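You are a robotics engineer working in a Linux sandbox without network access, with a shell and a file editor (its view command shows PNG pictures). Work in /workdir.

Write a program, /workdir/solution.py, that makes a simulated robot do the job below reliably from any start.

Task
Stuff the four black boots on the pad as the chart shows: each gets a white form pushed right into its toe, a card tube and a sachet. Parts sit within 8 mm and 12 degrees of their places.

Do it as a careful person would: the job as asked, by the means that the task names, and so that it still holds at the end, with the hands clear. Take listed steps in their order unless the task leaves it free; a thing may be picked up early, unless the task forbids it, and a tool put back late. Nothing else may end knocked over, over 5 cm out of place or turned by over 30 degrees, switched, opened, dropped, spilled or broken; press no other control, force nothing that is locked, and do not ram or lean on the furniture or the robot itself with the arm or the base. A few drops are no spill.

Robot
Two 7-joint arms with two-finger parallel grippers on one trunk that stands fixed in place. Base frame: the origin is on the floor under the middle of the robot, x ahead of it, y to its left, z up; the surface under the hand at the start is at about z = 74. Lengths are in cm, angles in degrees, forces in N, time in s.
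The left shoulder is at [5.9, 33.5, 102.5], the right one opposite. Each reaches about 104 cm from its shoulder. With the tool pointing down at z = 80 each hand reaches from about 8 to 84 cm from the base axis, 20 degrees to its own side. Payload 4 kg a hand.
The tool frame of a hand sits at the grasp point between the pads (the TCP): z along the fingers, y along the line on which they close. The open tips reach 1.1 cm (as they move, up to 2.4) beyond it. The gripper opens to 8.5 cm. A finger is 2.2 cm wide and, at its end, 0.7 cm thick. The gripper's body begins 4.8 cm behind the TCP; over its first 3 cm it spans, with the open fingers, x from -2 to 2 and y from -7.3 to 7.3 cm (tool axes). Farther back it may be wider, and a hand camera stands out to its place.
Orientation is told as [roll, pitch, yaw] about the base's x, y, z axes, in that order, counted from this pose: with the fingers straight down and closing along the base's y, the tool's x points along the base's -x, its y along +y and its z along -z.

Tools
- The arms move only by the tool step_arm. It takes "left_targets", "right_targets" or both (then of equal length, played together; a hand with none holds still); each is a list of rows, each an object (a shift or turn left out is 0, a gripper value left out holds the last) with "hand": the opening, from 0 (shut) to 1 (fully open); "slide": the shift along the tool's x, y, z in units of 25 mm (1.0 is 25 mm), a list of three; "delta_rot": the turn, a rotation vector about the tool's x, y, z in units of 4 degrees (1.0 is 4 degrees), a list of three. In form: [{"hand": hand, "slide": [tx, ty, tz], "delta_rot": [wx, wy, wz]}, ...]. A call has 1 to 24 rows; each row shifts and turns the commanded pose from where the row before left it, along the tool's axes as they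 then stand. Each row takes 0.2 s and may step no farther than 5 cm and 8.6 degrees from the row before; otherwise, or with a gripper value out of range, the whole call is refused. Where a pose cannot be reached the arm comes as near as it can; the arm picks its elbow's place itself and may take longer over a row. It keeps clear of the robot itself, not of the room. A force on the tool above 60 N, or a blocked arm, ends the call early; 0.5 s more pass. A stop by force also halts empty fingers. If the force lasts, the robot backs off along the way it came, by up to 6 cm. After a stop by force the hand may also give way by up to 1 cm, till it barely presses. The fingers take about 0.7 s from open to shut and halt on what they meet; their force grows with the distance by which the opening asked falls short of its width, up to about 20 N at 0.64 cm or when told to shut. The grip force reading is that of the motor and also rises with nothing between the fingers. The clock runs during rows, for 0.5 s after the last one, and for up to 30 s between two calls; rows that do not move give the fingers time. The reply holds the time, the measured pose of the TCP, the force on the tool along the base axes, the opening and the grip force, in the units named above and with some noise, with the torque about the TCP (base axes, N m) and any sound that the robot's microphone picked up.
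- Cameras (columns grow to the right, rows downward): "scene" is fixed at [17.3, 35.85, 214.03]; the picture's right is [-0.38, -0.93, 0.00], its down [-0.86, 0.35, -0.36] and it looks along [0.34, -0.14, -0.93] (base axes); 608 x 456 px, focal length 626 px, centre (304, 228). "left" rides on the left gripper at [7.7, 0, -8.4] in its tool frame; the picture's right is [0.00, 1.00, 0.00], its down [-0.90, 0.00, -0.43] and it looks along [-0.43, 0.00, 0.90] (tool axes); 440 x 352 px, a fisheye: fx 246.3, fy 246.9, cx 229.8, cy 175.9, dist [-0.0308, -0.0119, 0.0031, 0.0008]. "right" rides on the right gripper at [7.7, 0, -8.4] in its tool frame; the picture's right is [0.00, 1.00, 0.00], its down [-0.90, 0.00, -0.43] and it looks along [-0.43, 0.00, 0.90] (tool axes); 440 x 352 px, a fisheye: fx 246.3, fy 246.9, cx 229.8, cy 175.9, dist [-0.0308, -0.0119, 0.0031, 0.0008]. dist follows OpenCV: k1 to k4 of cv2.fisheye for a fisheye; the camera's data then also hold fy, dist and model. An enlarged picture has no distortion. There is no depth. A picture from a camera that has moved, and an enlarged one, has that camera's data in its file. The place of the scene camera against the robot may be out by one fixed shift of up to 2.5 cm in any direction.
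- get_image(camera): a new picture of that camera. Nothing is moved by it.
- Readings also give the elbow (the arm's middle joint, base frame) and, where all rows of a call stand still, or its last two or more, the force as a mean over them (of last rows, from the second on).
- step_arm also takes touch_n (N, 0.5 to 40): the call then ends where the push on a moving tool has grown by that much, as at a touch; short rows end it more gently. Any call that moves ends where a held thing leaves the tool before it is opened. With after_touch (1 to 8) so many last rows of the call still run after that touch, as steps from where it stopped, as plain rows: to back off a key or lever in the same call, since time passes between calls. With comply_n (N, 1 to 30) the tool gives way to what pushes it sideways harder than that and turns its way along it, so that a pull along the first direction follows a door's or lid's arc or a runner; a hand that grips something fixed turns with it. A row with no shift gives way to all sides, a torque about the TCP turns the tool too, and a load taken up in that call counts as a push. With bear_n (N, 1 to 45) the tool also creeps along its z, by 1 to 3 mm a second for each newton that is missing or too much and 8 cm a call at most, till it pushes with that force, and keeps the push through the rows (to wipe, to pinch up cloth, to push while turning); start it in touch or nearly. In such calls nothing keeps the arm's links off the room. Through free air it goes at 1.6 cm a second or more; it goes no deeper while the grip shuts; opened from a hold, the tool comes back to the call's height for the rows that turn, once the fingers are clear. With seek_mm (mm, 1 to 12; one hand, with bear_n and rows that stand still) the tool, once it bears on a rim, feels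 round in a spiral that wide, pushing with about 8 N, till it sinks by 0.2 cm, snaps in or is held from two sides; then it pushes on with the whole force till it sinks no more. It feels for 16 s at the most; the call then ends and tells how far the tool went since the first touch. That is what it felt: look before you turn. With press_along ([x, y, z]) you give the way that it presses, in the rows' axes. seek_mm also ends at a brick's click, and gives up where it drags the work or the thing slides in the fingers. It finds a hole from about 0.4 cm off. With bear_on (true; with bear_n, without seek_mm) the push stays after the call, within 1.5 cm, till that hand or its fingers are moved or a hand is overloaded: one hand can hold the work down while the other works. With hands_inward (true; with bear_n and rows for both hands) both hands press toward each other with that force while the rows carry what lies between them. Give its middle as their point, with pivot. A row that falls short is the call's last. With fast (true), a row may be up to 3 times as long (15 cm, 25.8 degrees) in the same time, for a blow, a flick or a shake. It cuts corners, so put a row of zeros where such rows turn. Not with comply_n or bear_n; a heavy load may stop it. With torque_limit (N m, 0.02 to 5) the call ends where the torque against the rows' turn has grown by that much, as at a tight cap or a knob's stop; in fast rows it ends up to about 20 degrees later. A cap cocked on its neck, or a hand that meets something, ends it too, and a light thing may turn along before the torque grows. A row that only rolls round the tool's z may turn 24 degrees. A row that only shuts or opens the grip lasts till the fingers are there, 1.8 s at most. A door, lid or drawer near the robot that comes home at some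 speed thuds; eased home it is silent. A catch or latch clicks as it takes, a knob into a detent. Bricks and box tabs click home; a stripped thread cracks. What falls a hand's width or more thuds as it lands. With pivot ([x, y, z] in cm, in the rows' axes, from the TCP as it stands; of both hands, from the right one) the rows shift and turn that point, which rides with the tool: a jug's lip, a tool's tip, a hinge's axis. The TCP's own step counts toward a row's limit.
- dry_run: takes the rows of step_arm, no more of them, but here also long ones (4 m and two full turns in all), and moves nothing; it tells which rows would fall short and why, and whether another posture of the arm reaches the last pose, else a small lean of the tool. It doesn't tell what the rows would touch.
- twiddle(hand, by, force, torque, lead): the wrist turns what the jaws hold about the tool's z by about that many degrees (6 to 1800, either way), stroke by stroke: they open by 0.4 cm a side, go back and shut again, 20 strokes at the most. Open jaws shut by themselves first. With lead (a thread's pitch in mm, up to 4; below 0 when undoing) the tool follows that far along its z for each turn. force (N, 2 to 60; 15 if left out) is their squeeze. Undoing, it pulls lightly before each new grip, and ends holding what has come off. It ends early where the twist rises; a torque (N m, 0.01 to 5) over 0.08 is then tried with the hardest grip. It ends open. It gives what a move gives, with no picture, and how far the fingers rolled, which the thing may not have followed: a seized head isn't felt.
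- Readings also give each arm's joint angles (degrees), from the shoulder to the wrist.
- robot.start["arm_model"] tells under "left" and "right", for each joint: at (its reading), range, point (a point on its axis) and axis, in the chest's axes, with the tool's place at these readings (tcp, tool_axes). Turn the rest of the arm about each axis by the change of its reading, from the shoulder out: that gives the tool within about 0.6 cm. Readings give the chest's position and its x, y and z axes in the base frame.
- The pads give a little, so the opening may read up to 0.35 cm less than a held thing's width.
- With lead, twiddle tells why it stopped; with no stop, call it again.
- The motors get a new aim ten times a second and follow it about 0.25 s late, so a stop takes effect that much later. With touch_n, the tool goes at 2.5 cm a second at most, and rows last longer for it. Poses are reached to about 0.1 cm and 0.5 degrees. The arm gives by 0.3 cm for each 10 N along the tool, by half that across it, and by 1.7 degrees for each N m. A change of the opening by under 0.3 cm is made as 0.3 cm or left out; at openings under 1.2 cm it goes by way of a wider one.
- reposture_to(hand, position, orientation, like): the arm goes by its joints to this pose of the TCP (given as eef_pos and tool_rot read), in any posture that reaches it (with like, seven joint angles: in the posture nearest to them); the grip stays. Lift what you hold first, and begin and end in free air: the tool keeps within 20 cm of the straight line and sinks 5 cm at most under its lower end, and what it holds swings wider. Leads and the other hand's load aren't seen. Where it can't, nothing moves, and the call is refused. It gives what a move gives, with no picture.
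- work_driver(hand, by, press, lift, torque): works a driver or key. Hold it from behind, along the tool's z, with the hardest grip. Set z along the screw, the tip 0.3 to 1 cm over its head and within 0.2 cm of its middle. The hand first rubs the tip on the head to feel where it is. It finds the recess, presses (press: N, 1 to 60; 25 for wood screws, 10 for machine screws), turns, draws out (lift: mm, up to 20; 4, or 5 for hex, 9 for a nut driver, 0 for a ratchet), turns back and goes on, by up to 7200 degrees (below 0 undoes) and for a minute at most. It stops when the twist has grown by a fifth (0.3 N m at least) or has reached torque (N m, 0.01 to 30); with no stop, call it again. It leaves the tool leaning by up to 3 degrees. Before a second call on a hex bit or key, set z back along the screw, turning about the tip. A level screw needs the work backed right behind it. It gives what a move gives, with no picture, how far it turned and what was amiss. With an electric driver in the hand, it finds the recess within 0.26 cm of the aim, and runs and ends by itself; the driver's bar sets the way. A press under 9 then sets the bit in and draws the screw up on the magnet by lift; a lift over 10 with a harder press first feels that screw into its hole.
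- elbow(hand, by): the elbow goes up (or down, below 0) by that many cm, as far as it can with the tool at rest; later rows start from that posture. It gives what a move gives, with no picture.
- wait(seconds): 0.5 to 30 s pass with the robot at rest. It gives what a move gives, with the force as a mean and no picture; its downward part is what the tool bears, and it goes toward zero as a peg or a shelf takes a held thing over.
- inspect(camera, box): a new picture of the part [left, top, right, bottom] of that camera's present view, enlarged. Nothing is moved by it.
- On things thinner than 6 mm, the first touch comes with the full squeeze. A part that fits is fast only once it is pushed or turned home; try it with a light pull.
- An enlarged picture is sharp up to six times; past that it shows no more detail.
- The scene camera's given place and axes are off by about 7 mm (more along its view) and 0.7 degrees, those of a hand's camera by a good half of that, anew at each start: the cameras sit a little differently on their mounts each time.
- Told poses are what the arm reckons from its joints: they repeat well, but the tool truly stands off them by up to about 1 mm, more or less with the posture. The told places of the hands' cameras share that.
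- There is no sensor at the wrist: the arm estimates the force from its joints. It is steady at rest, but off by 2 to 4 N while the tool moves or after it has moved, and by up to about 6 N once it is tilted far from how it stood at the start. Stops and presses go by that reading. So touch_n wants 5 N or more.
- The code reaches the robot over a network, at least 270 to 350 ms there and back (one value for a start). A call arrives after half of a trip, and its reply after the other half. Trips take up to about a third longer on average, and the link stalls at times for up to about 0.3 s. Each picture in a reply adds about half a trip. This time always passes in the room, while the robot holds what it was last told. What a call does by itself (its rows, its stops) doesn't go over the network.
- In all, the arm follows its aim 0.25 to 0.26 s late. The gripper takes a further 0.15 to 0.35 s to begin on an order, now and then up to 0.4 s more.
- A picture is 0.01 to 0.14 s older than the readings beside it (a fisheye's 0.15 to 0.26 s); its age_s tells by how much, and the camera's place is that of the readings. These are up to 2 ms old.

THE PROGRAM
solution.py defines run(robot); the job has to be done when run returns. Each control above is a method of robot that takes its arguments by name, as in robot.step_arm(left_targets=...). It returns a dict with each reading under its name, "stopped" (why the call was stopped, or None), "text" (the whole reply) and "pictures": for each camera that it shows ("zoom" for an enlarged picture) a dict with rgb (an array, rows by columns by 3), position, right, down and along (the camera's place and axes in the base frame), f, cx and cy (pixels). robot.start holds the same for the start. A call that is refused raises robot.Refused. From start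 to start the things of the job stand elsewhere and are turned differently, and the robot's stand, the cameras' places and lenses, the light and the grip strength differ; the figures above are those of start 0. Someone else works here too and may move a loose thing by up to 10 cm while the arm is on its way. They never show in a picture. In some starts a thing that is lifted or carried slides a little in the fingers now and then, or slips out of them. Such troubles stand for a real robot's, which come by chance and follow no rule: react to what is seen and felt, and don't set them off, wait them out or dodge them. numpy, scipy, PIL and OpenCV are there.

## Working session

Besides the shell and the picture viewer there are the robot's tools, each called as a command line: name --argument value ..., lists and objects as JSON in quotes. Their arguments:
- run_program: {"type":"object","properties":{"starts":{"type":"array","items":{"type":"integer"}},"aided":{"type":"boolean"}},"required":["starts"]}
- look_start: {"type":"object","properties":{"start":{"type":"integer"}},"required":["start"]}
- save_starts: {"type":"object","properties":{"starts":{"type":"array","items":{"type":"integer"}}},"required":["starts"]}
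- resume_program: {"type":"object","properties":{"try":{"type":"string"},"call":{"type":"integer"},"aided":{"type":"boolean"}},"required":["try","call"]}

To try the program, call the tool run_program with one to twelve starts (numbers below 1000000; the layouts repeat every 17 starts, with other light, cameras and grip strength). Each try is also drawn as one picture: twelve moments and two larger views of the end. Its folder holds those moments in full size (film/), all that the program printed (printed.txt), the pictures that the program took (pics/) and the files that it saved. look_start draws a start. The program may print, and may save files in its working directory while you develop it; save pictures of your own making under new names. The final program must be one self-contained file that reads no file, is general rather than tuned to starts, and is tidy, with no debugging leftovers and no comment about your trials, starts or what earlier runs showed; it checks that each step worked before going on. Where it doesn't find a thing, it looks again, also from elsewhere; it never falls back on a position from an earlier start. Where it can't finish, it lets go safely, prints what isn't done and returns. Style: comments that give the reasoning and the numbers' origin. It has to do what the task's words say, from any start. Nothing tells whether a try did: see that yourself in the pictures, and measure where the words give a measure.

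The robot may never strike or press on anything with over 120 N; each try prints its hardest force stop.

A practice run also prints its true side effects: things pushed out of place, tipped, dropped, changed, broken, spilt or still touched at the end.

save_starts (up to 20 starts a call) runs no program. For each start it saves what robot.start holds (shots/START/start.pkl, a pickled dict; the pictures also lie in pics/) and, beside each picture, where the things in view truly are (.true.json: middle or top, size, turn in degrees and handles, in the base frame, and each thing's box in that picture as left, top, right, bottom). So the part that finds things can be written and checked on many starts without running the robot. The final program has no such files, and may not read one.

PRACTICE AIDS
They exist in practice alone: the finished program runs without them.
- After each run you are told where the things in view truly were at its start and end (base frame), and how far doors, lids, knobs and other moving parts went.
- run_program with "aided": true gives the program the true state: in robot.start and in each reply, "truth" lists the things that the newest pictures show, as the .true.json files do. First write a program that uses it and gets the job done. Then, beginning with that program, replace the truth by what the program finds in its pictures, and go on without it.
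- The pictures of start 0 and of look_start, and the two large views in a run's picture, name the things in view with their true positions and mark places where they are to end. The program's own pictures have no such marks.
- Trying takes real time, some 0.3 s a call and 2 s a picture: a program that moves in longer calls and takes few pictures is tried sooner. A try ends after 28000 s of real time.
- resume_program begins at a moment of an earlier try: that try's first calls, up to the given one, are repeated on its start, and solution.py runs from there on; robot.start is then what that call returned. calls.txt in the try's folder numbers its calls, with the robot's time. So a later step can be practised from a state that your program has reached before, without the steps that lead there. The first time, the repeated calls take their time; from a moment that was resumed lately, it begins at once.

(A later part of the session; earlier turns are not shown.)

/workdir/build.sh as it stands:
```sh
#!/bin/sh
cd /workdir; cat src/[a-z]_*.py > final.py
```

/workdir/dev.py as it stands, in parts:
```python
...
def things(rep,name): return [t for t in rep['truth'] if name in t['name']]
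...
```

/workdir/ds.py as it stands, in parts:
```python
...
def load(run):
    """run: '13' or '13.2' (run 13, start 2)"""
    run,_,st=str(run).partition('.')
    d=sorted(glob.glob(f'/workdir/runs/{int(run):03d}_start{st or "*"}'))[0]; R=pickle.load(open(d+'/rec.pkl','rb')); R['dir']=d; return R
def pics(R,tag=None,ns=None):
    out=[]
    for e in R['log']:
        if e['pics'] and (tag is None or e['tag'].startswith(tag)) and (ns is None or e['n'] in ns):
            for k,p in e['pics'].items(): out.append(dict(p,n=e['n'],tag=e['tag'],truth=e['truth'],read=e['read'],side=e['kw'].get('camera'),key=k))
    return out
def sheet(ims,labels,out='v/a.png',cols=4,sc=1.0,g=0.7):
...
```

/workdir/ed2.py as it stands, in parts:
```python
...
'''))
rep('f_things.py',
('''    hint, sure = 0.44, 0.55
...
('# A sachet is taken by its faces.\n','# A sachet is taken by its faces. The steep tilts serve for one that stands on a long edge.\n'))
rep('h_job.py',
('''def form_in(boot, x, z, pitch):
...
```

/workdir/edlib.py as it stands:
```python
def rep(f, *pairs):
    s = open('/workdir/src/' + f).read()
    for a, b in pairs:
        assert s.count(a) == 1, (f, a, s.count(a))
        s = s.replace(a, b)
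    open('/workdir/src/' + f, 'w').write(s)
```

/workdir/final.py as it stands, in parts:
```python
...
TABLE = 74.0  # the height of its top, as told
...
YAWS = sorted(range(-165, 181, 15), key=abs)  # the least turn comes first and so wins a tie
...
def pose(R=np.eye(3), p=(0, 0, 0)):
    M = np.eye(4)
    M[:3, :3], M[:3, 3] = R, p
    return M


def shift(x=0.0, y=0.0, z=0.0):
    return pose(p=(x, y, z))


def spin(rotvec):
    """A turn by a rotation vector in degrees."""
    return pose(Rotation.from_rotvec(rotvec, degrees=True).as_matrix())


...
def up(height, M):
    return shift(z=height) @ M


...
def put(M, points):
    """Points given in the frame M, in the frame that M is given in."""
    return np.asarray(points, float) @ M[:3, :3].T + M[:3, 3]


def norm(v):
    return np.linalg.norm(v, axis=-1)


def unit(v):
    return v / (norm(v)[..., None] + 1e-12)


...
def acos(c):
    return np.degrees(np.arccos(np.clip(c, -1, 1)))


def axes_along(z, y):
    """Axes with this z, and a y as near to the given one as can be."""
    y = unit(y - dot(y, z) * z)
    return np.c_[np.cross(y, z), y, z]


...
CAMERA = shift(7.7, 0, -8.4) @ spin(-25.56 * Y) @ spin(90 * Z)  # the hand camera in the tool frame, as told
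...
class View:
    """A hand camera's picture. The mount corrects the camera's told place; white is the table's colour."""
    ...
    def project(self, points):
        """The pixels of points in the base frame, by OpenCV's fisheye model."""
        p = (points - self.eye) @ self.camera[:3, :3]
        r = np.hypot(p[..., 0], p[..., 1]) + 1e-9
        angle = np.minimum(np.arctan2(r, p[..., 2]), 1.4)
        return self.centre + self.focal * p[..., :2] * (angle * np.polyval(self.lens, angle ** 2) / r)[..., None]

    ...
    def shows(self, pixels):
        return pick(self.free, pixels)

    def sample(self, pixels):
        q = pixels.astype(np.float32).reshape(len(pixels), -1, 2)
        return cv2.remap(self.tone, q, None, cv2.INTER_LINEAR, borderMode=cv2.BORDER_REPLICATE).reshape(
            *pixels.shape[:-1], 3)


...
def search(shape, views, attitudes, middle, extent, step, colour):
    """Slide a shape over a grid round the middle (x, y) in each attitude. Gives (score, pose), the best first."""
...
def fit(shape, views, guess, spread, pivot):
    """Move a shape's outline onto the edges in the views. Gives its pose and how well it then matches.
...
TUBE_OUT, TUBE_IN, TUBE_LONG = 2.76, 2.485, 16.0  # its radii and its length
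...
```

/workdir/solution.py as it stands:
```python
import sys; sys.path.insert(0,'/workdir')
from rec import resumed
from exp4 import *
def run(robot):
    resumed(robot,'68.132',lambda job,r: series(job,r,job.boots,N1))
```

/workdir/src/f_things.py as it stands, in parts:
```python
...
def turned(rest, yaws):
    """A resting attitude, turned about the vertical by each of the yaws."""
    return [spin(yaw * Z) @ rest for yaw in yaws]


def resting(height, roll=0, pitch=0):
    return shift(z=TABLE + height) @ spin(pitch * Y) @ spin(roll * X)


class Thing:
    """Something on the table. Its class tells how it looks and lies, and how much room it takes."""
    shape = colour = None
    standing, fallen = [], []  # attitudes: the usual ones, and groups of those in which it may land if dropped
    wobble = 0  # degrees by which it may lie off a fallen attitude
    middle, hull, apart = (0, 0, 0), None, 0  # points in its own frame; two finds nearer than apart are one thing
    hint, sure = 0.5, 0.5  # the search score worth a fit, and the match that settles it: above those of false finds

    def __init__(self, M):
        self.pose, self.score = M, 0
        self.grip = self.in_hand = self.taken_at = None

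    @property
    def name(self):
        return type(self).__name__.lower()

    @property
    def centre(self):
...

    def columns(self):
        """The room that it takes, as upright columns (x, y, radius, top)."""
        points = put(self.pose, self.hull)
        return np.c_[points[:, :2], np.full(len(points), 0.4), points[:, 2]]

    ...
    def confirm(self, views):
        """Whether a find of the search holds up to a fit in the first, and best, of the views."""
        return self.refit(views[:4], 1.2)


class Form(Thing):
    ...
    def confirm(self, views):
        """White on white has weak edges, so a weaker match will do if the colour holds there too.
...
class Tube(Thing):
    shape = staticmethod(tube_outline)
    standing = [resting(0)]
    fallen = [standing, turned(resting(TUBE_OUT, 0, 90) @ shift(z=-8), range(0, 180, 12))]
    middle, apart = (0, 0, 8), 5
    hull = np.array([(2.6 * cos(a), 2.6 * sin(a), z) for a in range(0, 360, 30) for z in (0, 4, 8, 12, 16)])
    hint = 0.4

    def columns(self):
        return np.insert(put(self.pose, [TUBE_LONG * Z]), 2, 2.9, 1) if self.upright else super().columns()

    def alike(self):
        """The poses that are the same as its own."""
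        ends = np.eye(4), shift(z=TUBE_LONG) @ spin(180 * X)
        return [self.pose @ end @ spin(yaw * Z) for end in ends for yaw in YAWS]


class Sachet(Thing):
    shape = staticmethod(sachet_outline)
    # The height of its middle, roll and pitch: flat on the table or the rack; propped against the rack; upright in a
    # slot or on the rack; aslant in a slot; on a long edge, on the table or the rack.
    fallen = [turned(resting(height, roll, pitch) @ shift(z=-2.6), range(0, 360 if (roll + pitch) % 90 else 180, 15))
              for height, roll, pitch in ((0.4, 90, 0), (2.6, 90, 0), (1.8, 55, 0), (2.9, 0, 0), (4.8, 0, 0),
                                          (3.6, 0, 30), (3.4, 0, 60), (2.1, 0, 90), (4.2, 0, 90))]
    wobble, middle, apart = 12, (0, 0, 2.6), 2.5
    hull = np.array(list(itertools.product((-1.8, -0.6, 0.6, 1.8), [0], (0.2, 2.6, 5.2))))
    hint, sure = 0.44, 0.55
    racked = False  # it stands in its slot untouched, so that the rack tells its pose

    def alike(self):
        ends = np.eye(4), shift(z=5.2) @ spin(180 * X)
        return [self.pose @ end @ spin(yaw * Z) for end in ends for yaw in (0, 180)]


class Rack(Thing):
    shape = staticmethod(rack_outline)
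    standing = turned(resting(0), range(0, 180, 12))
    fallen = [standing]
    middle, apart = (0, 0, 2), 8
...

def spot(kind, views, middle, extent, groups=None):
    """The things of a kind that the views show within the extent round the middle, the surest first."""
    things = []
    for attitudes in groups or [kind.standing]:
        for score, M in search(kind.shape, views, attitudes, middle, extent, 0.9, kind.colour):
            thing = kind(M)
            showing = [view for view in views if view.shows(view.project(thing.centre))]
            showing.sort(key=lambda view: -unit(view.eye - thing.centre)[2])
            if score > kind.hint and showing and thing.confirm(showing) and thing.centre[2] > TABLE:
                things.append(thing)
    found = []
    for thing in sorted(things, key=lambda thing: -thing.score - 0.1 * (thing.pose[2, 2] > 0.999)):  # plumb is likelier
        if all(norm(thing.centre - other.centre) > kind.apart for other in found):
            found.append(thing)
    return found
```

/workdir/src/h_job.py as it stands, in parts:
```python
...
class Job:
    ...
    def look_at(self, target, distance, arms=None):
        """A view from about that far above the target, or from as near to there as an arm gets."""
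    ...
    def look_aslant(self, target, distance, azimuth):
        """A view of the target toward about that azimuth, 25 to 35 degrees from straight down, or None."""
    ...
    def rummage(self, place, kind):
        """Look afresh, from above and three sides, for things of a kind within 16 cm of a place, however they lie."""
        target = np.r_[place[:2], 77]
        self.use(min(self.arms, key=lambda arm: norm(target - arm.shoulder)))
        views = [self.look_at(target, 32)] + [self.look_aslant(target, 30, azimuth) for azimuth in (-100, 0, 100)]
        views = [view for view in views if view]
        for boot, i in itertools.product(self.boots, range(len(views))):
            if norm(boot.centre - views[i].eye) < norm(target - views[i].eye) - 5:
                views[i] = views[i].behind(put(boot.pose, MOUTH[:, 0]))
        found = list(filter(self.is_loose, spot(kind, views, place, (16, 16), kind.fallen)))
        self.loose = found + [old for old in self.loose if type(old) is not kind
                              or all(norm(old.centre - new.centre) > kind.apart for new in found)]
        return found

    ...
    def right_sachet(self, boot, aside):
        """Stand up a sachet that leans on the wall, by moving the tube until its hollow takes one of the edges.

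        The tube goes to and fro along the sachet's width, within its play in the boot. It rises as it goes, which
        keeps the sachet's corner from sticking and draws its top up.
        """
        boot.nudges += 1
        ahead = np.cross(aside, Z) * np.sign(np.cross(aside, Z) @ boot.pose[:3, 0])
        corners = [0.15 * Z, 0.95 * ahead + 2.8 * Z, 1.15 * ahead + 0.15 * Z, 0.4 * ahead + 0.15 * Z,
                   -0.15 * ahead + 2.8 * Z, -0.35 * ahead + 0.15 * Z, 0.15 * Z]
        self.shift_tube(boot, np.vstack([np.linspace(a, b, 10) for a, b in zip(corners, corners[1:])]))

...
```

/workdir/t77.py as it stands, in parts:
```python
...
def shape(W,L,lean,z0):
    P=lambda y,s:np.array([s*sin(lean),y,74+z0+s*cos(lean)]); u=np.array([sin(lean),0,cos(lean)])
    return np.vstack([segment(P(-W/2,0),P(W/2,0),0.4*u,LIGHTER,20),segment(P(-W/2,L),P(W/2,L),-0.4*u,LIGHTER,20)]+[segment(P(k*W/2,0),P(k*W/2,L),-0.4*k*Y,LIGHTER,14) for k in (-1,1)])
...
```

```bash
cd /workdir && python - <<'EOF'
from edlib import rep
rep('h_job.py',('''        keeps the sachet's corner from sticking and draws its top up.
''','''        keeps the sachet's corner from sticking and draws its top up. It stays 2 mm back, where it props that edge.
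'''),('''                   -0.15 * ahead + 2.8 * Z, -0.35 * ahead + 0.15 * Z, 0.15 * Z]''','''                   -0.15 * ahead + 2.8 * Z, -0.2 * ahead + 0.15 * Z]'''))
EOF
./build.sh; cp final.py solution.py; cp final.py fallback5.py; for s in 1 16 9 10 13 4 12 7 2; do echo "== $s"; cat runs/067_start$s/printed.txt | cut -c1-150; done
```

```text
== 1
[80] DROP tube [ -4. -35. 110.]
[80] Trouble: the tube slipped out.
[141] DROP tube [ 17. -35. 112.]
[141] Trouble: the tube slipped out.
[203] forced lay_out
[203] LAY_OUT [array([ 25., -28.,  77.])]
[252] DROP tube [ -9. -27. 106.]
[252] Trouble: the tube slipped out.
[459] Trouble: no tube was found.
[592] Trouble: no tube was found.
[593] FAILED tube 4
cpu 105 calls 602 t 1263.1
== 16
[80] DROP tube [ -3. -31. 113.]
[80] Trouble: the tube slipped out.
[139] DROP tube [-10. -13. 113.]
[139] Trouble: the tube slipped out.
[202] forced lay_out
[202] LAY_OUT [array([  9., -28.,  77.])]
[206] Trouble: the tube is not where it was.
[251] DROP tube [ -5. -22. 105.]
[251] Trouble: the tube slipped out.
[380] Trouble: no tube was found.
[497] Trouble: no tube was found.
[614] Trouble: no tube was found.
[615] FAILED tube 3
[731] Trouble: no tube was found.
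[732] FAILED tube 4
cpu 127 calls 737 t 1544.3
== 9
[80] DROP tube [ -1.  -7. 113.]
[80] Trouble: the tube slipped out.
[134] DROP tube [ -6.  -8. 113.]
[134] Trouble: the tube slipped out.
[291] Trouble: no tube was found.
[416] Trouble: no tube was found.
[541] Trouble: no tube was found.
[542] FAILED tube 3
[666] Trouble: no tube was found.
[667] FAILED tube 4
cpu 117 calls 677 t 1369.1
== 10
[80] DROP tube [  2. -33. 102.]
[80] Trouble: the tube slipped out.
[141] DROP tube [-13.  10. 113.]
[141] Trouble: the tube slipped out.
[176] Trouble: the arm was stopped.
[223] Trouble: the arm was stopped.
[269] Trouble: the arm was stopped.
[308] Trouble: the hand met something.
[313] forced lay_out
[313] LAY_OUT [array([ -1., -53.,  77.]), array([ 13., -39.,  77.])]
[362] Trouble: the hand met something.
[393] DROP tube [ -5. -28. 111.]
[393] Trouble: the tube slipped out.
[432] Trouble: the arm was stopped.
[482] Trouble: the arm was stopped.
[533] Trouble: the arm was stopped.
[605] Trouble: the hand met something.
[638] Trouble: the arm was stopped.
[825] Trouble: no tube was found.
[826] FAILED tube 2
[981] Trouble: no tube was found.
[982] FAILED tube 3
cpu 163 calls 992 t 2105.5
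== 13
[81] DROP tube [  3. -26. 113.]
[81] Trouble: the tube slipped out.
[139] DROP tube [-14.  10. 113.]
[139] Trouble: the tube slipped out.
[198] DROP tube [-13. -10. 113.]
[198] Trouble: the tube slipped out.
[332] Trouble: no tube was found.
[445] Trouble: no tube was found.
[558] Trouble: no tube was found.
[559] FAILED tube 3
[671] Trouble: no tube was found.
[672] FAILED tube 4
cpu 114 calls 677 t 1348.8
== 4
[79] DROP tube [ 11. -31. 105.]
[79] Trouble: the tube slipped out.
[141] DROP tube [  6. -48. 102.]
[141] Trouble: the tube slipped out.
[187] forced lay_out
[187] LAY_OUT [array([ 18., -40.,  77.])]
[230] DROP tube [-10. -18. 108.]
[230] Trouble: the tube slipped out.
[415] Trouble: no tube was found.
[566] Trouble: no tube was found.
[567] FAILED tube 4
cpu 101 calls 577 t 1151.1
== 12
[82] DROP tube [ 13. -34. 102.]
[82] Trouble: the tube slipped out.
[140] DROP tube [ 13. -34. 107.]
[140] Trouble: the tube slipped out.
[192] DROP tube [  9. -50. 113.]
[192] Trouble: the tube slipped out.
[234] forced lay_out
[234] LAY_OUT [array([ 23., -39.,  77.])]
[244] Trouble: the tube slipped out.
[387] Trouble: no tube was found.
[516] Trouble: no tube was found.
[517] FAILED tube 4
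cpu 107 calls 522 t 1054.6
== 7
[81] DROP tube [-14.  21. 113.]
[81] Trouble: the tube slipped out.
[138] DROP tube [ 19. -27. 113.]
[138] Trouble: the tube slipped out.
[191] forced lay_out
[191] LAY_OUT [array([ 29., -28.,  77.])]
[238] DROP tube [ -8. -17. 109.]
[238] Trouble: the tube slipped out.
[378] Trouble: the hand met something.
[408] Trouble: the hand met something.
[440] Trouble: the hand met something.
[472] Trouble: the hand met something.
[504] Trouble: the hand met something.
[536] Trouble: the hand met something.
[568] Trouble: the hand met something.
[600] Trouble: the hand met something.
[632] Trouble: the hand met something.
[664] Trouble: the hand met something.
[687] FAILED tube 4
cpu 128 calls 692 t 1480.8
== 2
[84] DROP tube [-13.  21. 113.]
[84] Trouble: the tube slipped out.
[142] DROP tube [  4. -28. 113.]
[142] Trouble: the tube slipped out.
[186] forced lay_out
[186] LAY_OUT [array([  6., -44.,  77.])]
[235] DROP tube [ -9. -15. 111.]
[235] Trouble: the tube slipped out.
[427] Trouble: no tube was found.
[544] Trouble: no tube was found.
[545] FAILED tube 4
cpu 106 calls 550 t 1127.0
```

```bash
cd /workdir && cat ds.py; cat > t81.py <<'EOF'
"""dev: list the rummage view groups of run 067 with the true loose tubes"""
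import ds,sys,numpy as np,pickle,final as F
np.set_printoptions(suppress=True,precision=1,linewidth=200)
out=[]
for st in (1,16,9,10,13,4,12,7,2,11):
    R=ds.load(f'67.{st}'); B=[t for t in R['start']['truth'] if 'black boot' in t['name']]
    groups=[];cur=None
    for e in R['log']:
        if e['name']=='get_image' and 'rummage' in e['tag']:
            if cur is None or e['n']-cur[-1]['n']>14 or len(cur)==4: cur=[]; groups.append(cur)
            cur.append(e)
        elif e['name']=='get_image': cur=None
    print('==',st,len(groups))
    for g in groups[:5]:
        T={}
        for e in g:
            for t in e['truth'] or []:
                if 'tube' in t['name'] and t['tilt']>5: T[tuple(np.round(t['centre']))]=t
        print([e['n'] for e in g],[(t['centre'],t['tilt']) for t in T.values()])
print(t.keys(),[t for t in e['truth'] if 'tube' in t['name']][:1])
EOF
python t81.py
```

```text
import pickle,cv2,numpy as np,glob,sys
def load(run):
    """run: '13' or '13.2' (run 13, start 2)"""
    run,_,st=str(run).partition('.')
    d=sorted(glob.glob(f'/workdir/runs/{int(run):03d}_start{st or "*"}'))[0]; R=pickle.load(open(d+'/rec.pkl','rb')); R['dir']=d; return R
def pics(R,tag=None,ns=None):
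    out=[]
    for e in R['log']:
        if e['pics'] and (tag is None or e['tag'].startswith(tag)) and (ns is None or e['n'] in ns):
            for k,p in e['pics'].items(): out.append(dict(p,n=e['n'],tag=e['tag'],truth=e['truth'],read=e['read'],side=e['kw'].get('camera'),key=k))
    return out
def sheet(ims,labels,out='v/a.png',cols=4,sc=1.0,g=0.7):
    L=[]
    for im,l in zip(ims,labels):
        im=(255*(im/255.)**g).astype(np.uint8)
        if sc!=1: im=cv2.resize(im,None,fx=sc,fy=sc,interpolation=cv2.INTER_CUBIC if sc>1 else cv2.INTER_AREA)
        im=np.ascontiguousarray(im[...,::-1]); cv2.putText(im,l,(3,14),0,0.5,(0,255,255),1); L.append(im)
    H=max(i.shape[0] for i in L);W=max(i.shape[1] for i in L); M=np.zeros(((len(L)+cols-1)//cols*H,cols*W,3),np.uint8)
    for k,i in enumerate(L): M[k//cols*H:k//cols*H+i.shape[0],k%cols*W:k%cols*W+i.shape[1]]=i
    cv2.imwrite('/workdir/'+out,M)
if __name__=='__main__':
    P=[]; a=sys.argv[2]
    for run in sys.argv[1].split(','):
        R=load(run)
        if a[0].isdigit():
            ns=set()
            for part in a.split(','):
                lo,_,hi=part.partition('-'); ns|=set(range(int(lo),int(hi or lo)+1))
            Q=pics(R,ns=ns)
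        else:
            Q=[]
            for t in a.split(','):
                t,_,k=t.partition(':'); q=pics(R,t); Q+=q[int(k):][:1] if k else q
        P+=[dict(p,run=run) for p in Q]
    sheet([p['rgb'] for p in P],[f"{p['run']} {p['n']} {p['tag']}" for p in P],cols=int(sys.argv[3]) if len(sys.argv)>3 else 4,sc=float(sys.argv[4]) if len(sys.argv)>4 else 0.9,g=float(sys.argv[5]) if len(sys.argv)>5 else 0.7)
== 1 20
[88, 92, 96, 101] [([47.4, -2.5, 81.8], 42)]
[150, 160, 169, 173] [([47.4, -2.5, 81.8], 42), ([78.3, -2.0, 76.7], 90)]
[226, 230, 234, 239] [([47.4, -2.5, 81.8], 42), ([57.2, -20.0, 76.7], 90)]
[257, 261, 265, 271] [([47.0, -2.3, 81.9], 40), ([70.7, -7.7, 76.7], 90)]
[277, 281, 285, 291] [([47.0, -2.3, 81.9], 40), ([70.7, -7.7, 76.7], 90)]
== 16 32
[88, 92, 96, 100] [([73.3, -6.7, 76.9], 89)]
[147, 150, 154, 158] [([74.3, -9.9, 76.7], 90), ([78.2, -2.4, 77.2], 93)]
[216, 224, 228, 237] [([74.3, -9.9, 76.7], 90), ([78.2, -2.4, 77.2], 93)]
[256, 259, 263, 268] [([67.9, -5.3, 81.5], 134), ([78.1, -2.6, 77.1], 90)]
[274, 278, 282, 287] [([67.9, -5.3, 81.5], 134), ([78.1, -2.6, 77.1], 90)]
== 9 30
[85, 89, 92, 98] [([78.4, 1.1, 81.2], 129)]
[139, 142, 146, 150] [([78.6, -0.9, 76.8], 90), ([46.4, 17.4, 93.8], 94)]
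[182, 186, 190, 196] [([78.5, -0.9, 76.8], 90), ([42.6, 22.3, 82.2], 140)]
[201, 205, 209, 213] [([78.5, -0.9, 76.8], 90), ([42.6, 22.3, 82.2], 140)]
[220, 224, 231, 235] [([78.5, -0.9, 76.8], 90), ([42.6, 22.3, 82.2], 140)]
== 10 28
[89, 93, 97, 103] []
[146, 149, 155, 161] [([41.8, 38.9, 93.9], 85)]
[190, 194, 198, 203] [([40.9, 37.8, 94.3], 65)]
[236, 240, 244, 248] [([40.5, 37.5, 94.3], 61), ([59.8, -12.6, 76.7], 90)]
[283, 287, 291, 297] [([46.1, -26.8, 76.7], 90), ([39.0, 30.4, 93.7], 90), ([59.8, -12.6, 76.7], 90)]
== 13 31
[89, 92, 96, 100] []
[143, 147, 151, 154] [([28.2, 38.1, 2.7], 90)]
[206, 209, 213, 217] [([28.2, 38.1, 2.7], 90), ([52.4, 16.5, 93.9], 90)]
[230, 234, 238, 244] [([28.2, 38.1, 2.7], 90), ([52.4, 16.5, 93.9], 90)]
[249, 253, 257, 261] [([28.2, 38.1, 2.7], 90), ([52.4, 16.5, 93.9], 90)]
== 4 20
[88, 92, 96, 102] [([67.1, -17.1, 76.7], 90)]
[150, 154, 158, 162] [([72.8, -45.4, 76.7], 90), ([67.1, -17.1, 76.7], 90)]
[205, 209, 213, 217] [([72.8, -45.4, 76.7], 90), ([52.6, -11.7, 76.7], 90)]
[235, 238, 242, 246] [([72.8, -45.4, 76.7], 90), ([46.6, -14.5, 76.7], 90)]
[279, 283] [([72.8, -45.4, 76.7], 90), ([40.3, 15.2, 85.7], 179)]
== 12 18
[92, 96, 100, 106] []
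[144, 148, 152, 158] [([68.9, -26.3, 76.7], 90)]
[196, 200, 204, 210] [([68.9, -26.3, 76.7], 90)]
[250, 254, 258, 264] [([54.1, -45.5, 76.8], 90)]
[270, 274, 278, 282] [([54.1, -45.5, 76.8], 90)]
== 7 20
[86, 89, 93, 98] [([57.4, 55.5, 76.7], 90)]
[143, 151, 157, 166] [([57.4, 55.5, 76.7], 90), ([88.4, -11.0, 76.7], 90)]
[208, 212, 216, 220] [([57.4, 55.5, 76.7], 90), ([71.5, -17.4, 76.7], 90)]
[243, 246, 250, 255] [([57.4, 55.5, 76.7], 90), ([58.5, -19.5, 76.7], 90)]
[283, 287, 291, 297] [([57.4, 55.5, 76.7], 90), ([51.6, 10.0, 85.7], 178)]
== 2 20
[88, 91, 97, 102] [([-2.6, 33.5, 2.7], 90)]
[147, 151, 155, 161] [([-2.6, 33.5, 2.7], 90), ([54.7, -27.6, 76.7], 90)]
[204, 208, 212, 216] [([-2.6, 33.5, 2.7], 90), ([64.3, -30.7, 76.7], 90)]
[240, 244, 248, 253] [([-2.6, 33.5, 2.7], 90), ([66.5, -36.8, 76.7], 90)]
[259, 263, 267, 272] [([-2.6, 33.5, 2.7], 90), ([66.5, -36.8, 76.7], 90)]
== 11 6
[91, 94, 97, 103] [([70.8, -17.2, 76.7], 90)]
[151, 154, 158, 162] [([64.5, -10.2, 76.8], 90), ([70.9, -17.5, 76.8], 90)]
[206, 210, 214, 218] [([64.5, -10.7, 76.7], 90), ([62.5, -29.4, 76.7], 90)]
[241, 244, 248, 252] [([64.9, -10.8, 76.7], 90), ([54.2, -11.3, 80.6], 122)]
[264, 268, 272, 277] [([66.5, -11.9, 76.7], 90), ([53.8, -11.9, 79.4], 111)]
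dict_keys(['name', 'centre', 'size', 'yaw', 'tilt', 'foot_top_z']) [{'name': 'card tube', 'centre': [46.8, 34.9, 85.7], 'size': [5.6, 5.6, 16.0], 'yaw': -113.0, 'tilt': 1, 'foot_top_z': [77.6, 93.8]}]
```

```bash
cd /workdir && python - <<'EOF'
import ds
P=[]
for st,ns in ((1,[88,92,96,101]),(16,[256,259,263,268]),(9,[139,142,146,150]),(9,[182,186,190,196]),(10,[146,149,155,161])):
    P+=[dict(p,st=st) for p in ds.pics(ds.load(f'67.{st}'),ns=set(ns))]
ds.sheet([p['rgb'] for p in P],[f"{p['st']} {p['n']}" for p in P],cols=4,sc=0.8,g=0.8)
EOF
```

```text
(no output)
```

View /workdir/v/a.png

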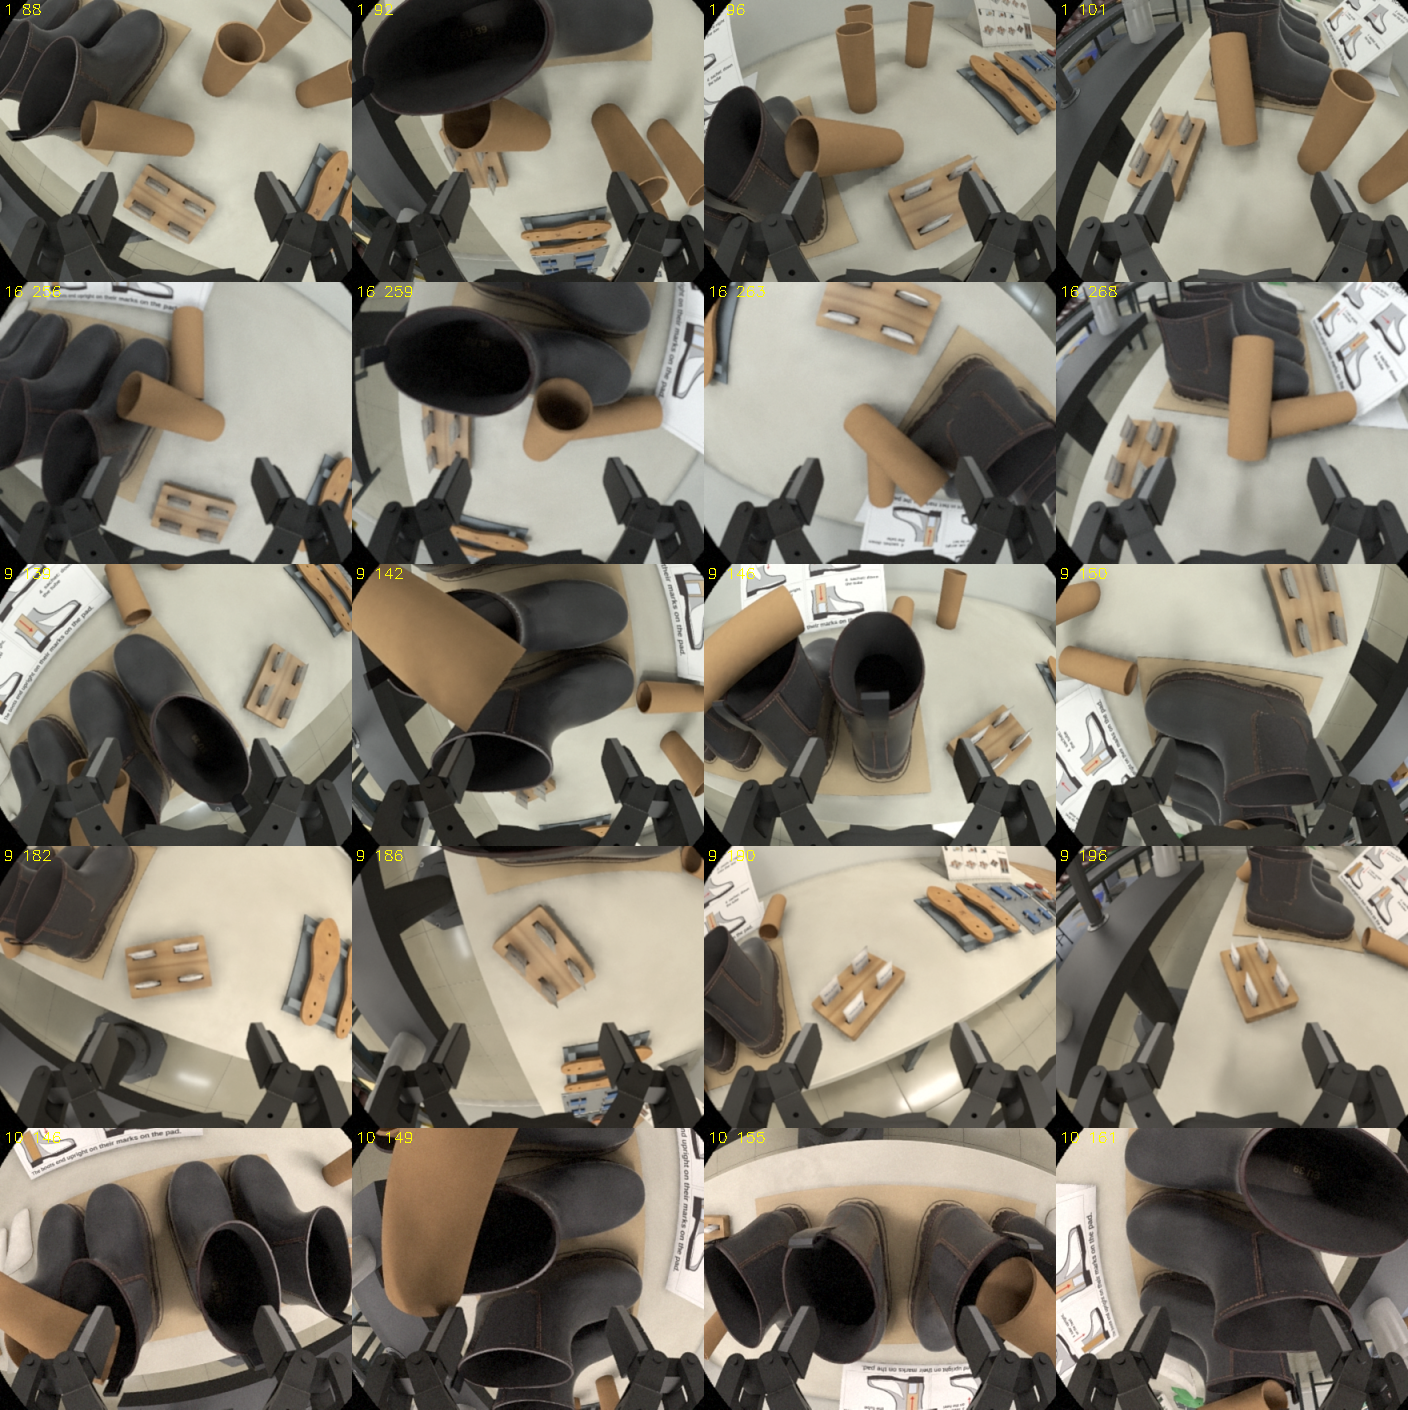

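```bash
cd /workdir && cat > t82.py <<'EOF'
import ds,sys,numpy as np,pickle,final as F,cv2
np.set_printoptions(suppress=True,precision=2,linewidth=200)
ims=[];lab=[]
for st,ns in ((1,[88,96]),(16,[256,268]),(9,[139,190]),(10,[146,155]),(4,[150,154]),(12,[250,254])):
    R=ds.load(f'67.{st}')
    for p in ds.pics(R,ns=set(ns)):
        v=F.View(p,8.5,*R['cal'][p['side']]); t=v.tone
        b=(t[...,0]-t[...,2])/(t.mean(-1)+30)
        im=cv2.applyColorMap(np.uint8(np.clip(b/0.4,0,1)*255),cv2.COLORMAP_JET)[...,::-1]
        ims.append(im); lab.append(f'{st} {p["n"]}')
ds.sheet(ims,lab,cols=4,sc=0.75,g=1)
EOF
python t82.py
```

```text
(no output)
```

View /workdir/v/a.png

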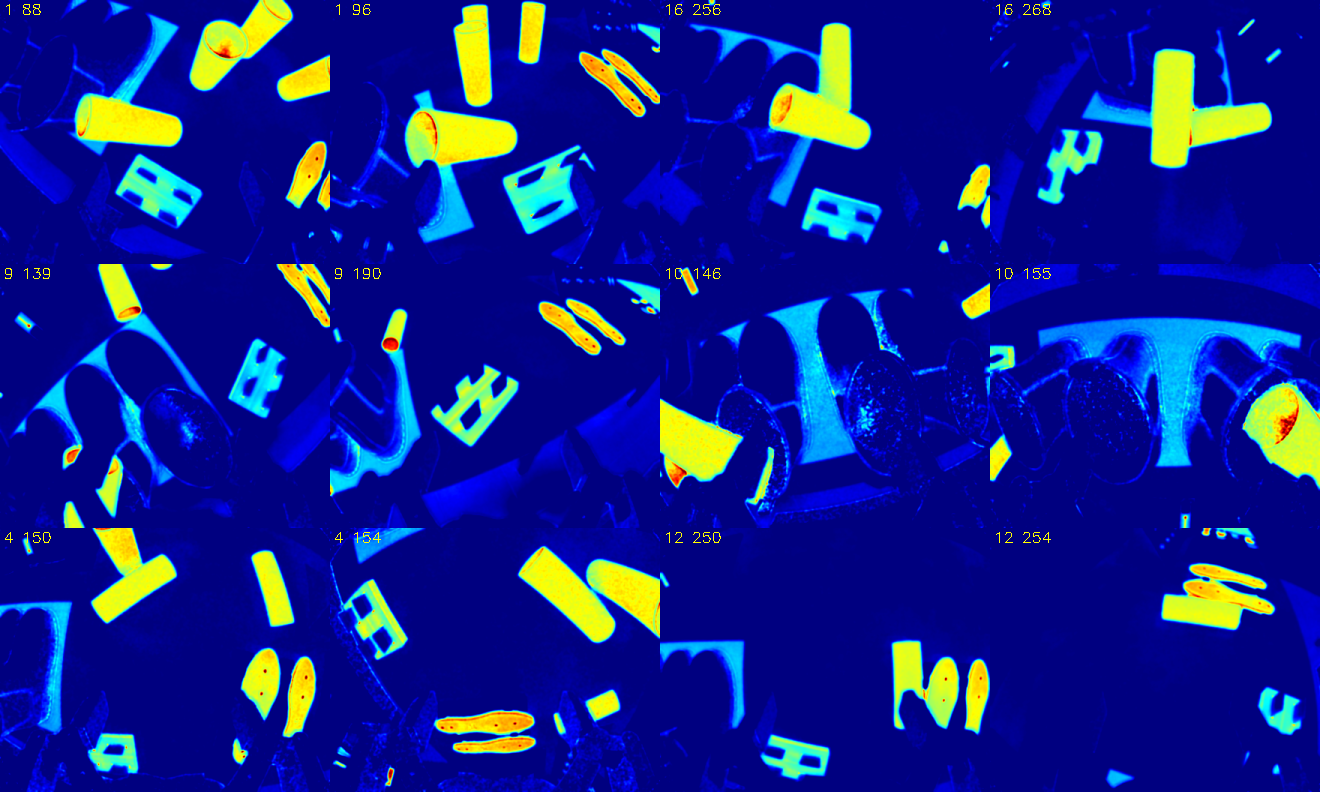

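```bash
cd /workdir && rm -rf src_old68 && cp -r src src_old68 && python - <<'EOF'
from edlib import rep
rep('f_things.py',
('''    hint, sure = 0.5, 0.5  # the search score worth a fit, and the match that settles it: above those of false finds

''','''    hint, sure = 0.5, 0.5  # the search score worth a fit, and the match that settles it: above those of false finds
    sight, field = 32, 16  # from how far a dropped one is looked for, and how far round a place

'''),
('''    def columns(self):
        """The room that it takes''','''    @classmethod
    def guesses(cls, views, middle, extent, dropped):
        """Poses that are worth a fit."""
        return [M for attitudes in (cls.fallen if dropped else [cls.standing])
                for score, M in search(cls.shape, views, attitudes, middle, extent, 0.9, cls.colour) if score > cls.hint]

    def columns(self):
        """The room that it takes'''),
('''    fallen = [standing, turned(resting(TUBE_OUT, 0, 90) @ shift(z=-8), range(0, 180, 12))]
    middle, apart = (0, 0, 8), 5
''','''    wobble, middle, apart = 12, (0, 0, 8), 5
'''),
('''    hint = 0.4

''','''    hint = 0.4
    sight, field = 46, 26  # it rolls far, and may come to lie on top of the boots

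    @classmethod
    def guesses(cls, views, middle, extent, dropped):
        """A dropped tube may lean or lie on anything. It is where the room is brown from all sides, along a line."""
        if not dropped:
            return super().guesses(views, middle, extent, dropped)
        corner = np.r_[middle[:2] - extent - 7, TABLE]
        grid = corner + np.stack(np.mgrid[:2 * extent[0] + 15, :2 * extent[1] + 15, :28], -1)
        votes = np.zeros(grid.shape[:3])
        for view in views:
            pixels = view.project(grid)
            red, green, blue = np.moveaxis(view.sample(pixels), -1, 0)
            brown = np.interp((red - blue) / (green + 30), (0.17, 0.22), (0, 1))  # card 0.25, the rack 0.18, the pad 0.12
            light = np.interp(green, (100, 130), (0.2, 1))  # what is dark may be a boot in front of it
            votes += view.shows(pixels) * (brown - (1 - brown) * light) / len(views)
        votes = gaussian_filter(votes, 1.3)
        cells = np.argwhere(votes > 0.2)
        # Up to 19 degrees it falls back on its end.
        axes = np.array([Z] + [M[:3, 2] for tilt in range(25, 91, 13) for M in turned(spin(tilt * Y), YAWS)])
        scores = sum(map_coordinates(votes, (cells + step * axes[:, None]).T, order=1, cval=-1).T
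                     for step in range(-6, 7, 2)) / 7
        found, best = [], scores.max(0, initial=0)
        while best.max(initial=0) > 0.2 and len(found) < 10:
            i = best.argmax()
            axis, centre = axes[scores[:, i].argmax()], corner + cells[i]
            found.append(pose(axes_along(axis, Y + 0.1 * X), centre - 8 * axis) if axis[2] < 1 else shift(*centre[:2], TABLE))
            best[norm(cells - cells[i]) < 4.5] = 0
        return found

'''),
('''def spot(kind, views, middle, extent, groups=None):''','''def spot(kind, views, middle, extent, dropped=False):'''),
('''    for attitudes in groups or [kind.standing]:
        for score, M in search(kind.shape, views, attitudes, middle, extent, 0.9, kind.colour):
            thing = kind(M)
            showing = [view for view in views if view.shows(view.project(thing.centre))]
            showing.sort(key=lambda view: -unit(view.eye - thing.centre)[2])
            if score > kind.hint and showing and thing.confirm(showing) and thing.centre[2] > TABLE:
                things.append(thing)
''','''    for thing in map(kind, kind.guesses(views, middle, extent, dropped)):
        showing = [view for view in views if view.shows(view.project(thing.centre))]
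        showing.sort(key=lambda view: -unit(view.eye - thing.centre)[2])
        if showing and thing.confirm(showing) and thing.centre[2] > TABLE:
            things.append(thing)
'''))
rep('h_job.py',
('''        """Look afresh, from above and three sides, for things of a kind within 16 cm of a place, however they lie."""''',
'''        """Look afresh, from above and three sides, for things of a kind round a place, however they lie."""'''),
('''        views = [self.look_at(target, 32)] + [self.look_aslant(target, 30, azimuth) for azimuth in (-100, 0, 100)]
''','''        views = [self.look_at(target, kind.sight)]
        views += [self.look_aslant(target, kind.sight - 2, azimuth) for azimuth in (-100, 0, 100)]
'''),
('''spot(kind, views, place, (16, 16), kind.fallen)''','''spot(kind, views, place, (kind.field,) * 2, True)'''))
EOF
./build.sh; cat > t83.py <<'EOF'
"""dev: the any-attitude tube search on recorded rummage views"""
import ds,sys,numpy as np,pickle,final as F,time
np.set_printoptions(suppress=True,precision=1,linewidth=200)
def groups(R):
    out=[];cur=None
    for e in R['log']:
        if e['name']=='get_image' and 'rummage' in e['tag']:
            if cur is None or e['n']-cur[-1]['n']>14 or len(cur)==4: cur=[]; out.append(cur)
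            cur.append(e)
        elif e['name']=='get_image': cur=None
    return out
def views(R,g): return [F.View(dict(p,position=F.put(F.pose(F.Rotation.from_euler('xyz',e['read'][k+'_tool_rot'],degrees=True).as_matrix(),e['read'][k+'_eef_pos'])@F.DOWN,F.CAMERA[:3,3])),e['read'][k+'_finger_gap'],*R['cal'][k]) for e in g for k,p in e['pics'].items()]
def test(run,n=5):
    R=ds.load(run)
    for g in groups(R)[:n]:
        T={}
        for e in g:
            for t in e['truth'] or []:
                if 'tube' in t['name']: T[tuple(np.round(np.array(t['centre'])/2))]=t
        V=views(R,g); place=V[0].eye; t0=time.time()
        G=F.Tube.guesses(V,place,(26,26),True); t1=time.time()
        S=F.spot(F.Tube,V,place,(26,26),True)
        out=[]
        for t in T.values():
            if abs(np.array(t['centre'])-place)[:2].max()>26 or t['centre'][2]<70: continue
            tilt=min(t['tilt'],180-t['tilt']); s=min(S,key=lambda s:F.norm(s.centre-t['centre']),default=None)
            if s and F.norm(s.centre-t['centre'])<3: out.append(f"ok({tilt},z{t['centre'][2]:.0f}: {F.norm(s.centre-t['centre']):.1f} {F.acos(abs(s.pose[2,2]))-tilt:+.0f}d s{s.score:.2f})"); S.remove(s)
            else: out.append(f"MISS({tilt},{t['centre']} g{min([F.norm(F.put(M,(0,0,8))-t['centre']) for M in G],default=99):.1f})")
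        out+=[f"FALSE({s.centre} t{F.acos(abs(s.pose[2,2])):.0f} s{s.score:.2f})" for s in S if min([F.norm(s.centre-t['centre']) for t in T.values()],default=9)>1.5]
        print(run,g[0]['n'],f'{len(G)}g {t1-t0:.1f}s {time.time()-t1:.1f}s',*out,flush=True)
if __name__=='__main__':
    for run in sys.argv[2:]: test(run,int(sys.argv[1]))
EOF
(python t83.py 4 67.1 67.16 67.9 67.10 67.13 > v/o1.txt 2>&1 &  python t83.py 4 67.4 67.12 67.7 67.2 67.11 > v/o2.txt 2>&1; wait); cat v/o1.txt v/o2.txt
```

```text
67.1 88 10g 0.6s 3.9s ok(42,z82: 0.2 -0d s0.58) MISS(0,[70.1, -25.4, 82.0] g13.6) ok(0,z82: 0.2 +0d s0.60) ok(0,z82: 0.1 +0d s0.73)
67.1 150 10g 0.3s 3.6s MISS(42,[47.4, -2.5, 81.8] g5.0) ok(0,z82: 0.1 +0d s0.75) ok(90,z77: 0.3 -0d s0.68)
67.1 226 10g 0.4s 5.4s ok(42,z82: 0.1 -0d s0.66) ok(90,z77: 0.2 -0d s0.83)
67.1 257 10g 0.5s 5.8s ok(40,z82: 0.2 -1d s0.64) ok(90,z77: 0.2 -0d s0.80)
67.16 88 10g 0.6s 4.3s ok(89,z77: 0.2 +0d s0.50) ok(0,z82: 0.1 +0d s0.70) ok(0,z82: 0.1 +0d s0.60) MISS(0,[87.8, -24.0, 82.0] g16.1)
67.16 147 10g 0.4s 6.0s ok(90,z77: 0.3 -0d s0.62) MISS(87,[78.2, -2.4, 77.2] g1.0)
67.16 216 10g 0.3s 6.0s ok(90,z77: 0.2 -0d s0.63) MISS(87,[78.2, -2.4, 77.2] g1.5)
67.16 256 10g 0.4s 6.2s ok(46,z82: 0.2 -1d s0.55) MISS(90,[78.1, -2.6, 77.1] g1.6)
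67.9 85 10g 0.4s 4.8s ok(51,z81: 0.2 +1d s0.71) MISS(0,[77.6, -4.6, 82.0] g1.4) MISS(0,[81.2, -13.4, 82.0] g8.0)
67.9 139 10g 0.6s 4.2s MISS(86,[46.4, 17.4, 93.8] g1.9)
67.9 182 10g 0.3s 4.5s
67.9 201 10g 0.3s 3.9s ok(90,z77: 0.1 -0d s0.74)
67.10 89 10g 0.7s 3.8s ok(0,z82: 0.0 +0d s0.69) ok(0,z82: 0.1 +0d s0.57) ok(0,z82: 0.1 +0d s0.62) ok(0,z82: 0.0 +0d s0.72)
67.10 146 10g 0.2s 4.4s MISS(1,[38.9, 44.7, 85.7] g3.2) MISS(85,[41.8, 38.9, 93.9] g2.0)
67.10 190 10g 0.4s 3.1s ok(0,z82: 0.1 +0d s0.57) ok(0,z82: 0.0 +0d s0.70)
67.10 236 10g 0.3s 3.3s ok(0,z82: 0.1 +0d s0.70) ok(90,z77: 0.2 -1d s0.80)
67.13 89 10g 0.4s 4.5s ok(0,z82: 0.0 +0d s0.68) MISS(0,[61.6, -32.4, 82.0] g17.9) ok(0,z82: 0.1 +0d s0.68) ok(0,z82: 0.0 +0d s0.70)
67.13 143 3g 0.1s 0.7s
67.13 206 10g 0.2s 2.5s ok(90,z94: 0.5 -2d s0.53)
67.13 230 10g 0.3s 3.7s
67.4 88 10g 0.4s 3.5s ok(0,z82: 0.1 +0d s0.83) ok(0,z82: 0.1 +0d s0.85) ok(90,z77: 0.1 -1d s0.69) ok(0,z82: 0.1 +0d s0.79)
67.4 150 10g 0.3s 4.9s MISS(90,[72.8, -45.4, 76.7] g19.0) ok(90,z77: 0.1 -0d s0.76) ok(0,z82: 0.1 +0d s0.68)
67.4 205 10g 0.3s 4.4s ok(90,z77: 0.1 -0d s0.85)
67.4 235 6g 0.2s 3.1s ok(90,z77: 0.1 -1d s0.61)
67.12 92 10g 0.5s 3.7s ok(0,z82: 0.0 +0d s0.72) ok(0,z82: 0.1 +0d s0.73) ok(0,z82: 0.0 +0d s0.74) ok(0,z82: 0.1 +0d s0.65)
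67.12 144 10g 0.2s 3.6s ok(90,z77: 0.1 -1d s0.73) ok(0,z82: 0.1 +0d s0.71) ok(0,z82: 0.1 +0d s0.75)
67.12 196 10g 0.5s 5.2s ok(90,z77: 0.1 -1d s0.69) ok(0,z82: 0.1 +0d s0.75)
67.12 250 10g 0.4s 4.8s ok(90,z77: 0.1 -0d s0.70)
67.7 86 1g 0.1s 0.2s
67.7 143 10g 0.3s 6.2s ok(90,z77: 0.1 -0d s0.67) ok(0,z82: 0.0 +0d s0.77)
67.7 208 10g 0.2s 4.3s ok(90,z77: 0.1 -1d s0.85)
67.7 243 5g 0.1s 2.8s ok(90,z77: 0.1 -1d s0.61)
67.2 88 0g 0.1s 0.1s
67.2 147 10g 0.6s 5.2s ok(0,z82: 0.0 +0d s0.60) ok(90,z77: 0.1 -0d s0.71)
67.2 204 10g 0.3s 4.6s ok(90,z77: 0.1 -1d s0.85)
67.2 240 10g 0.2s 3.0s
67.11 91 10g 0.3s 3.2s ok(0,z82: 0.1 +0d s0.74) ok(0,z82: 0.2 +0d s0.63) ok(90,z77: 0.2 -0d s0.67)
67.11 151 10g 0.4s 5.7s ok(90,z77: 0.1 -0d s0.55) ok(90,z77: 0.2 -1d s0.62) ok(0,z82: 0.1 +0d s0.74)
67.11 206 10g 0.3s 4.7s ok(90,z77: 0.2 -0d s0.66) ok(90,z77: 0.1 -1d s0.79)
67.11 241 10g 0.2s 5.9s MISS(90,[64.9, -10.8, 76.7] g0.7) ok(58,z81: 0.1 -1d s0.58)
```

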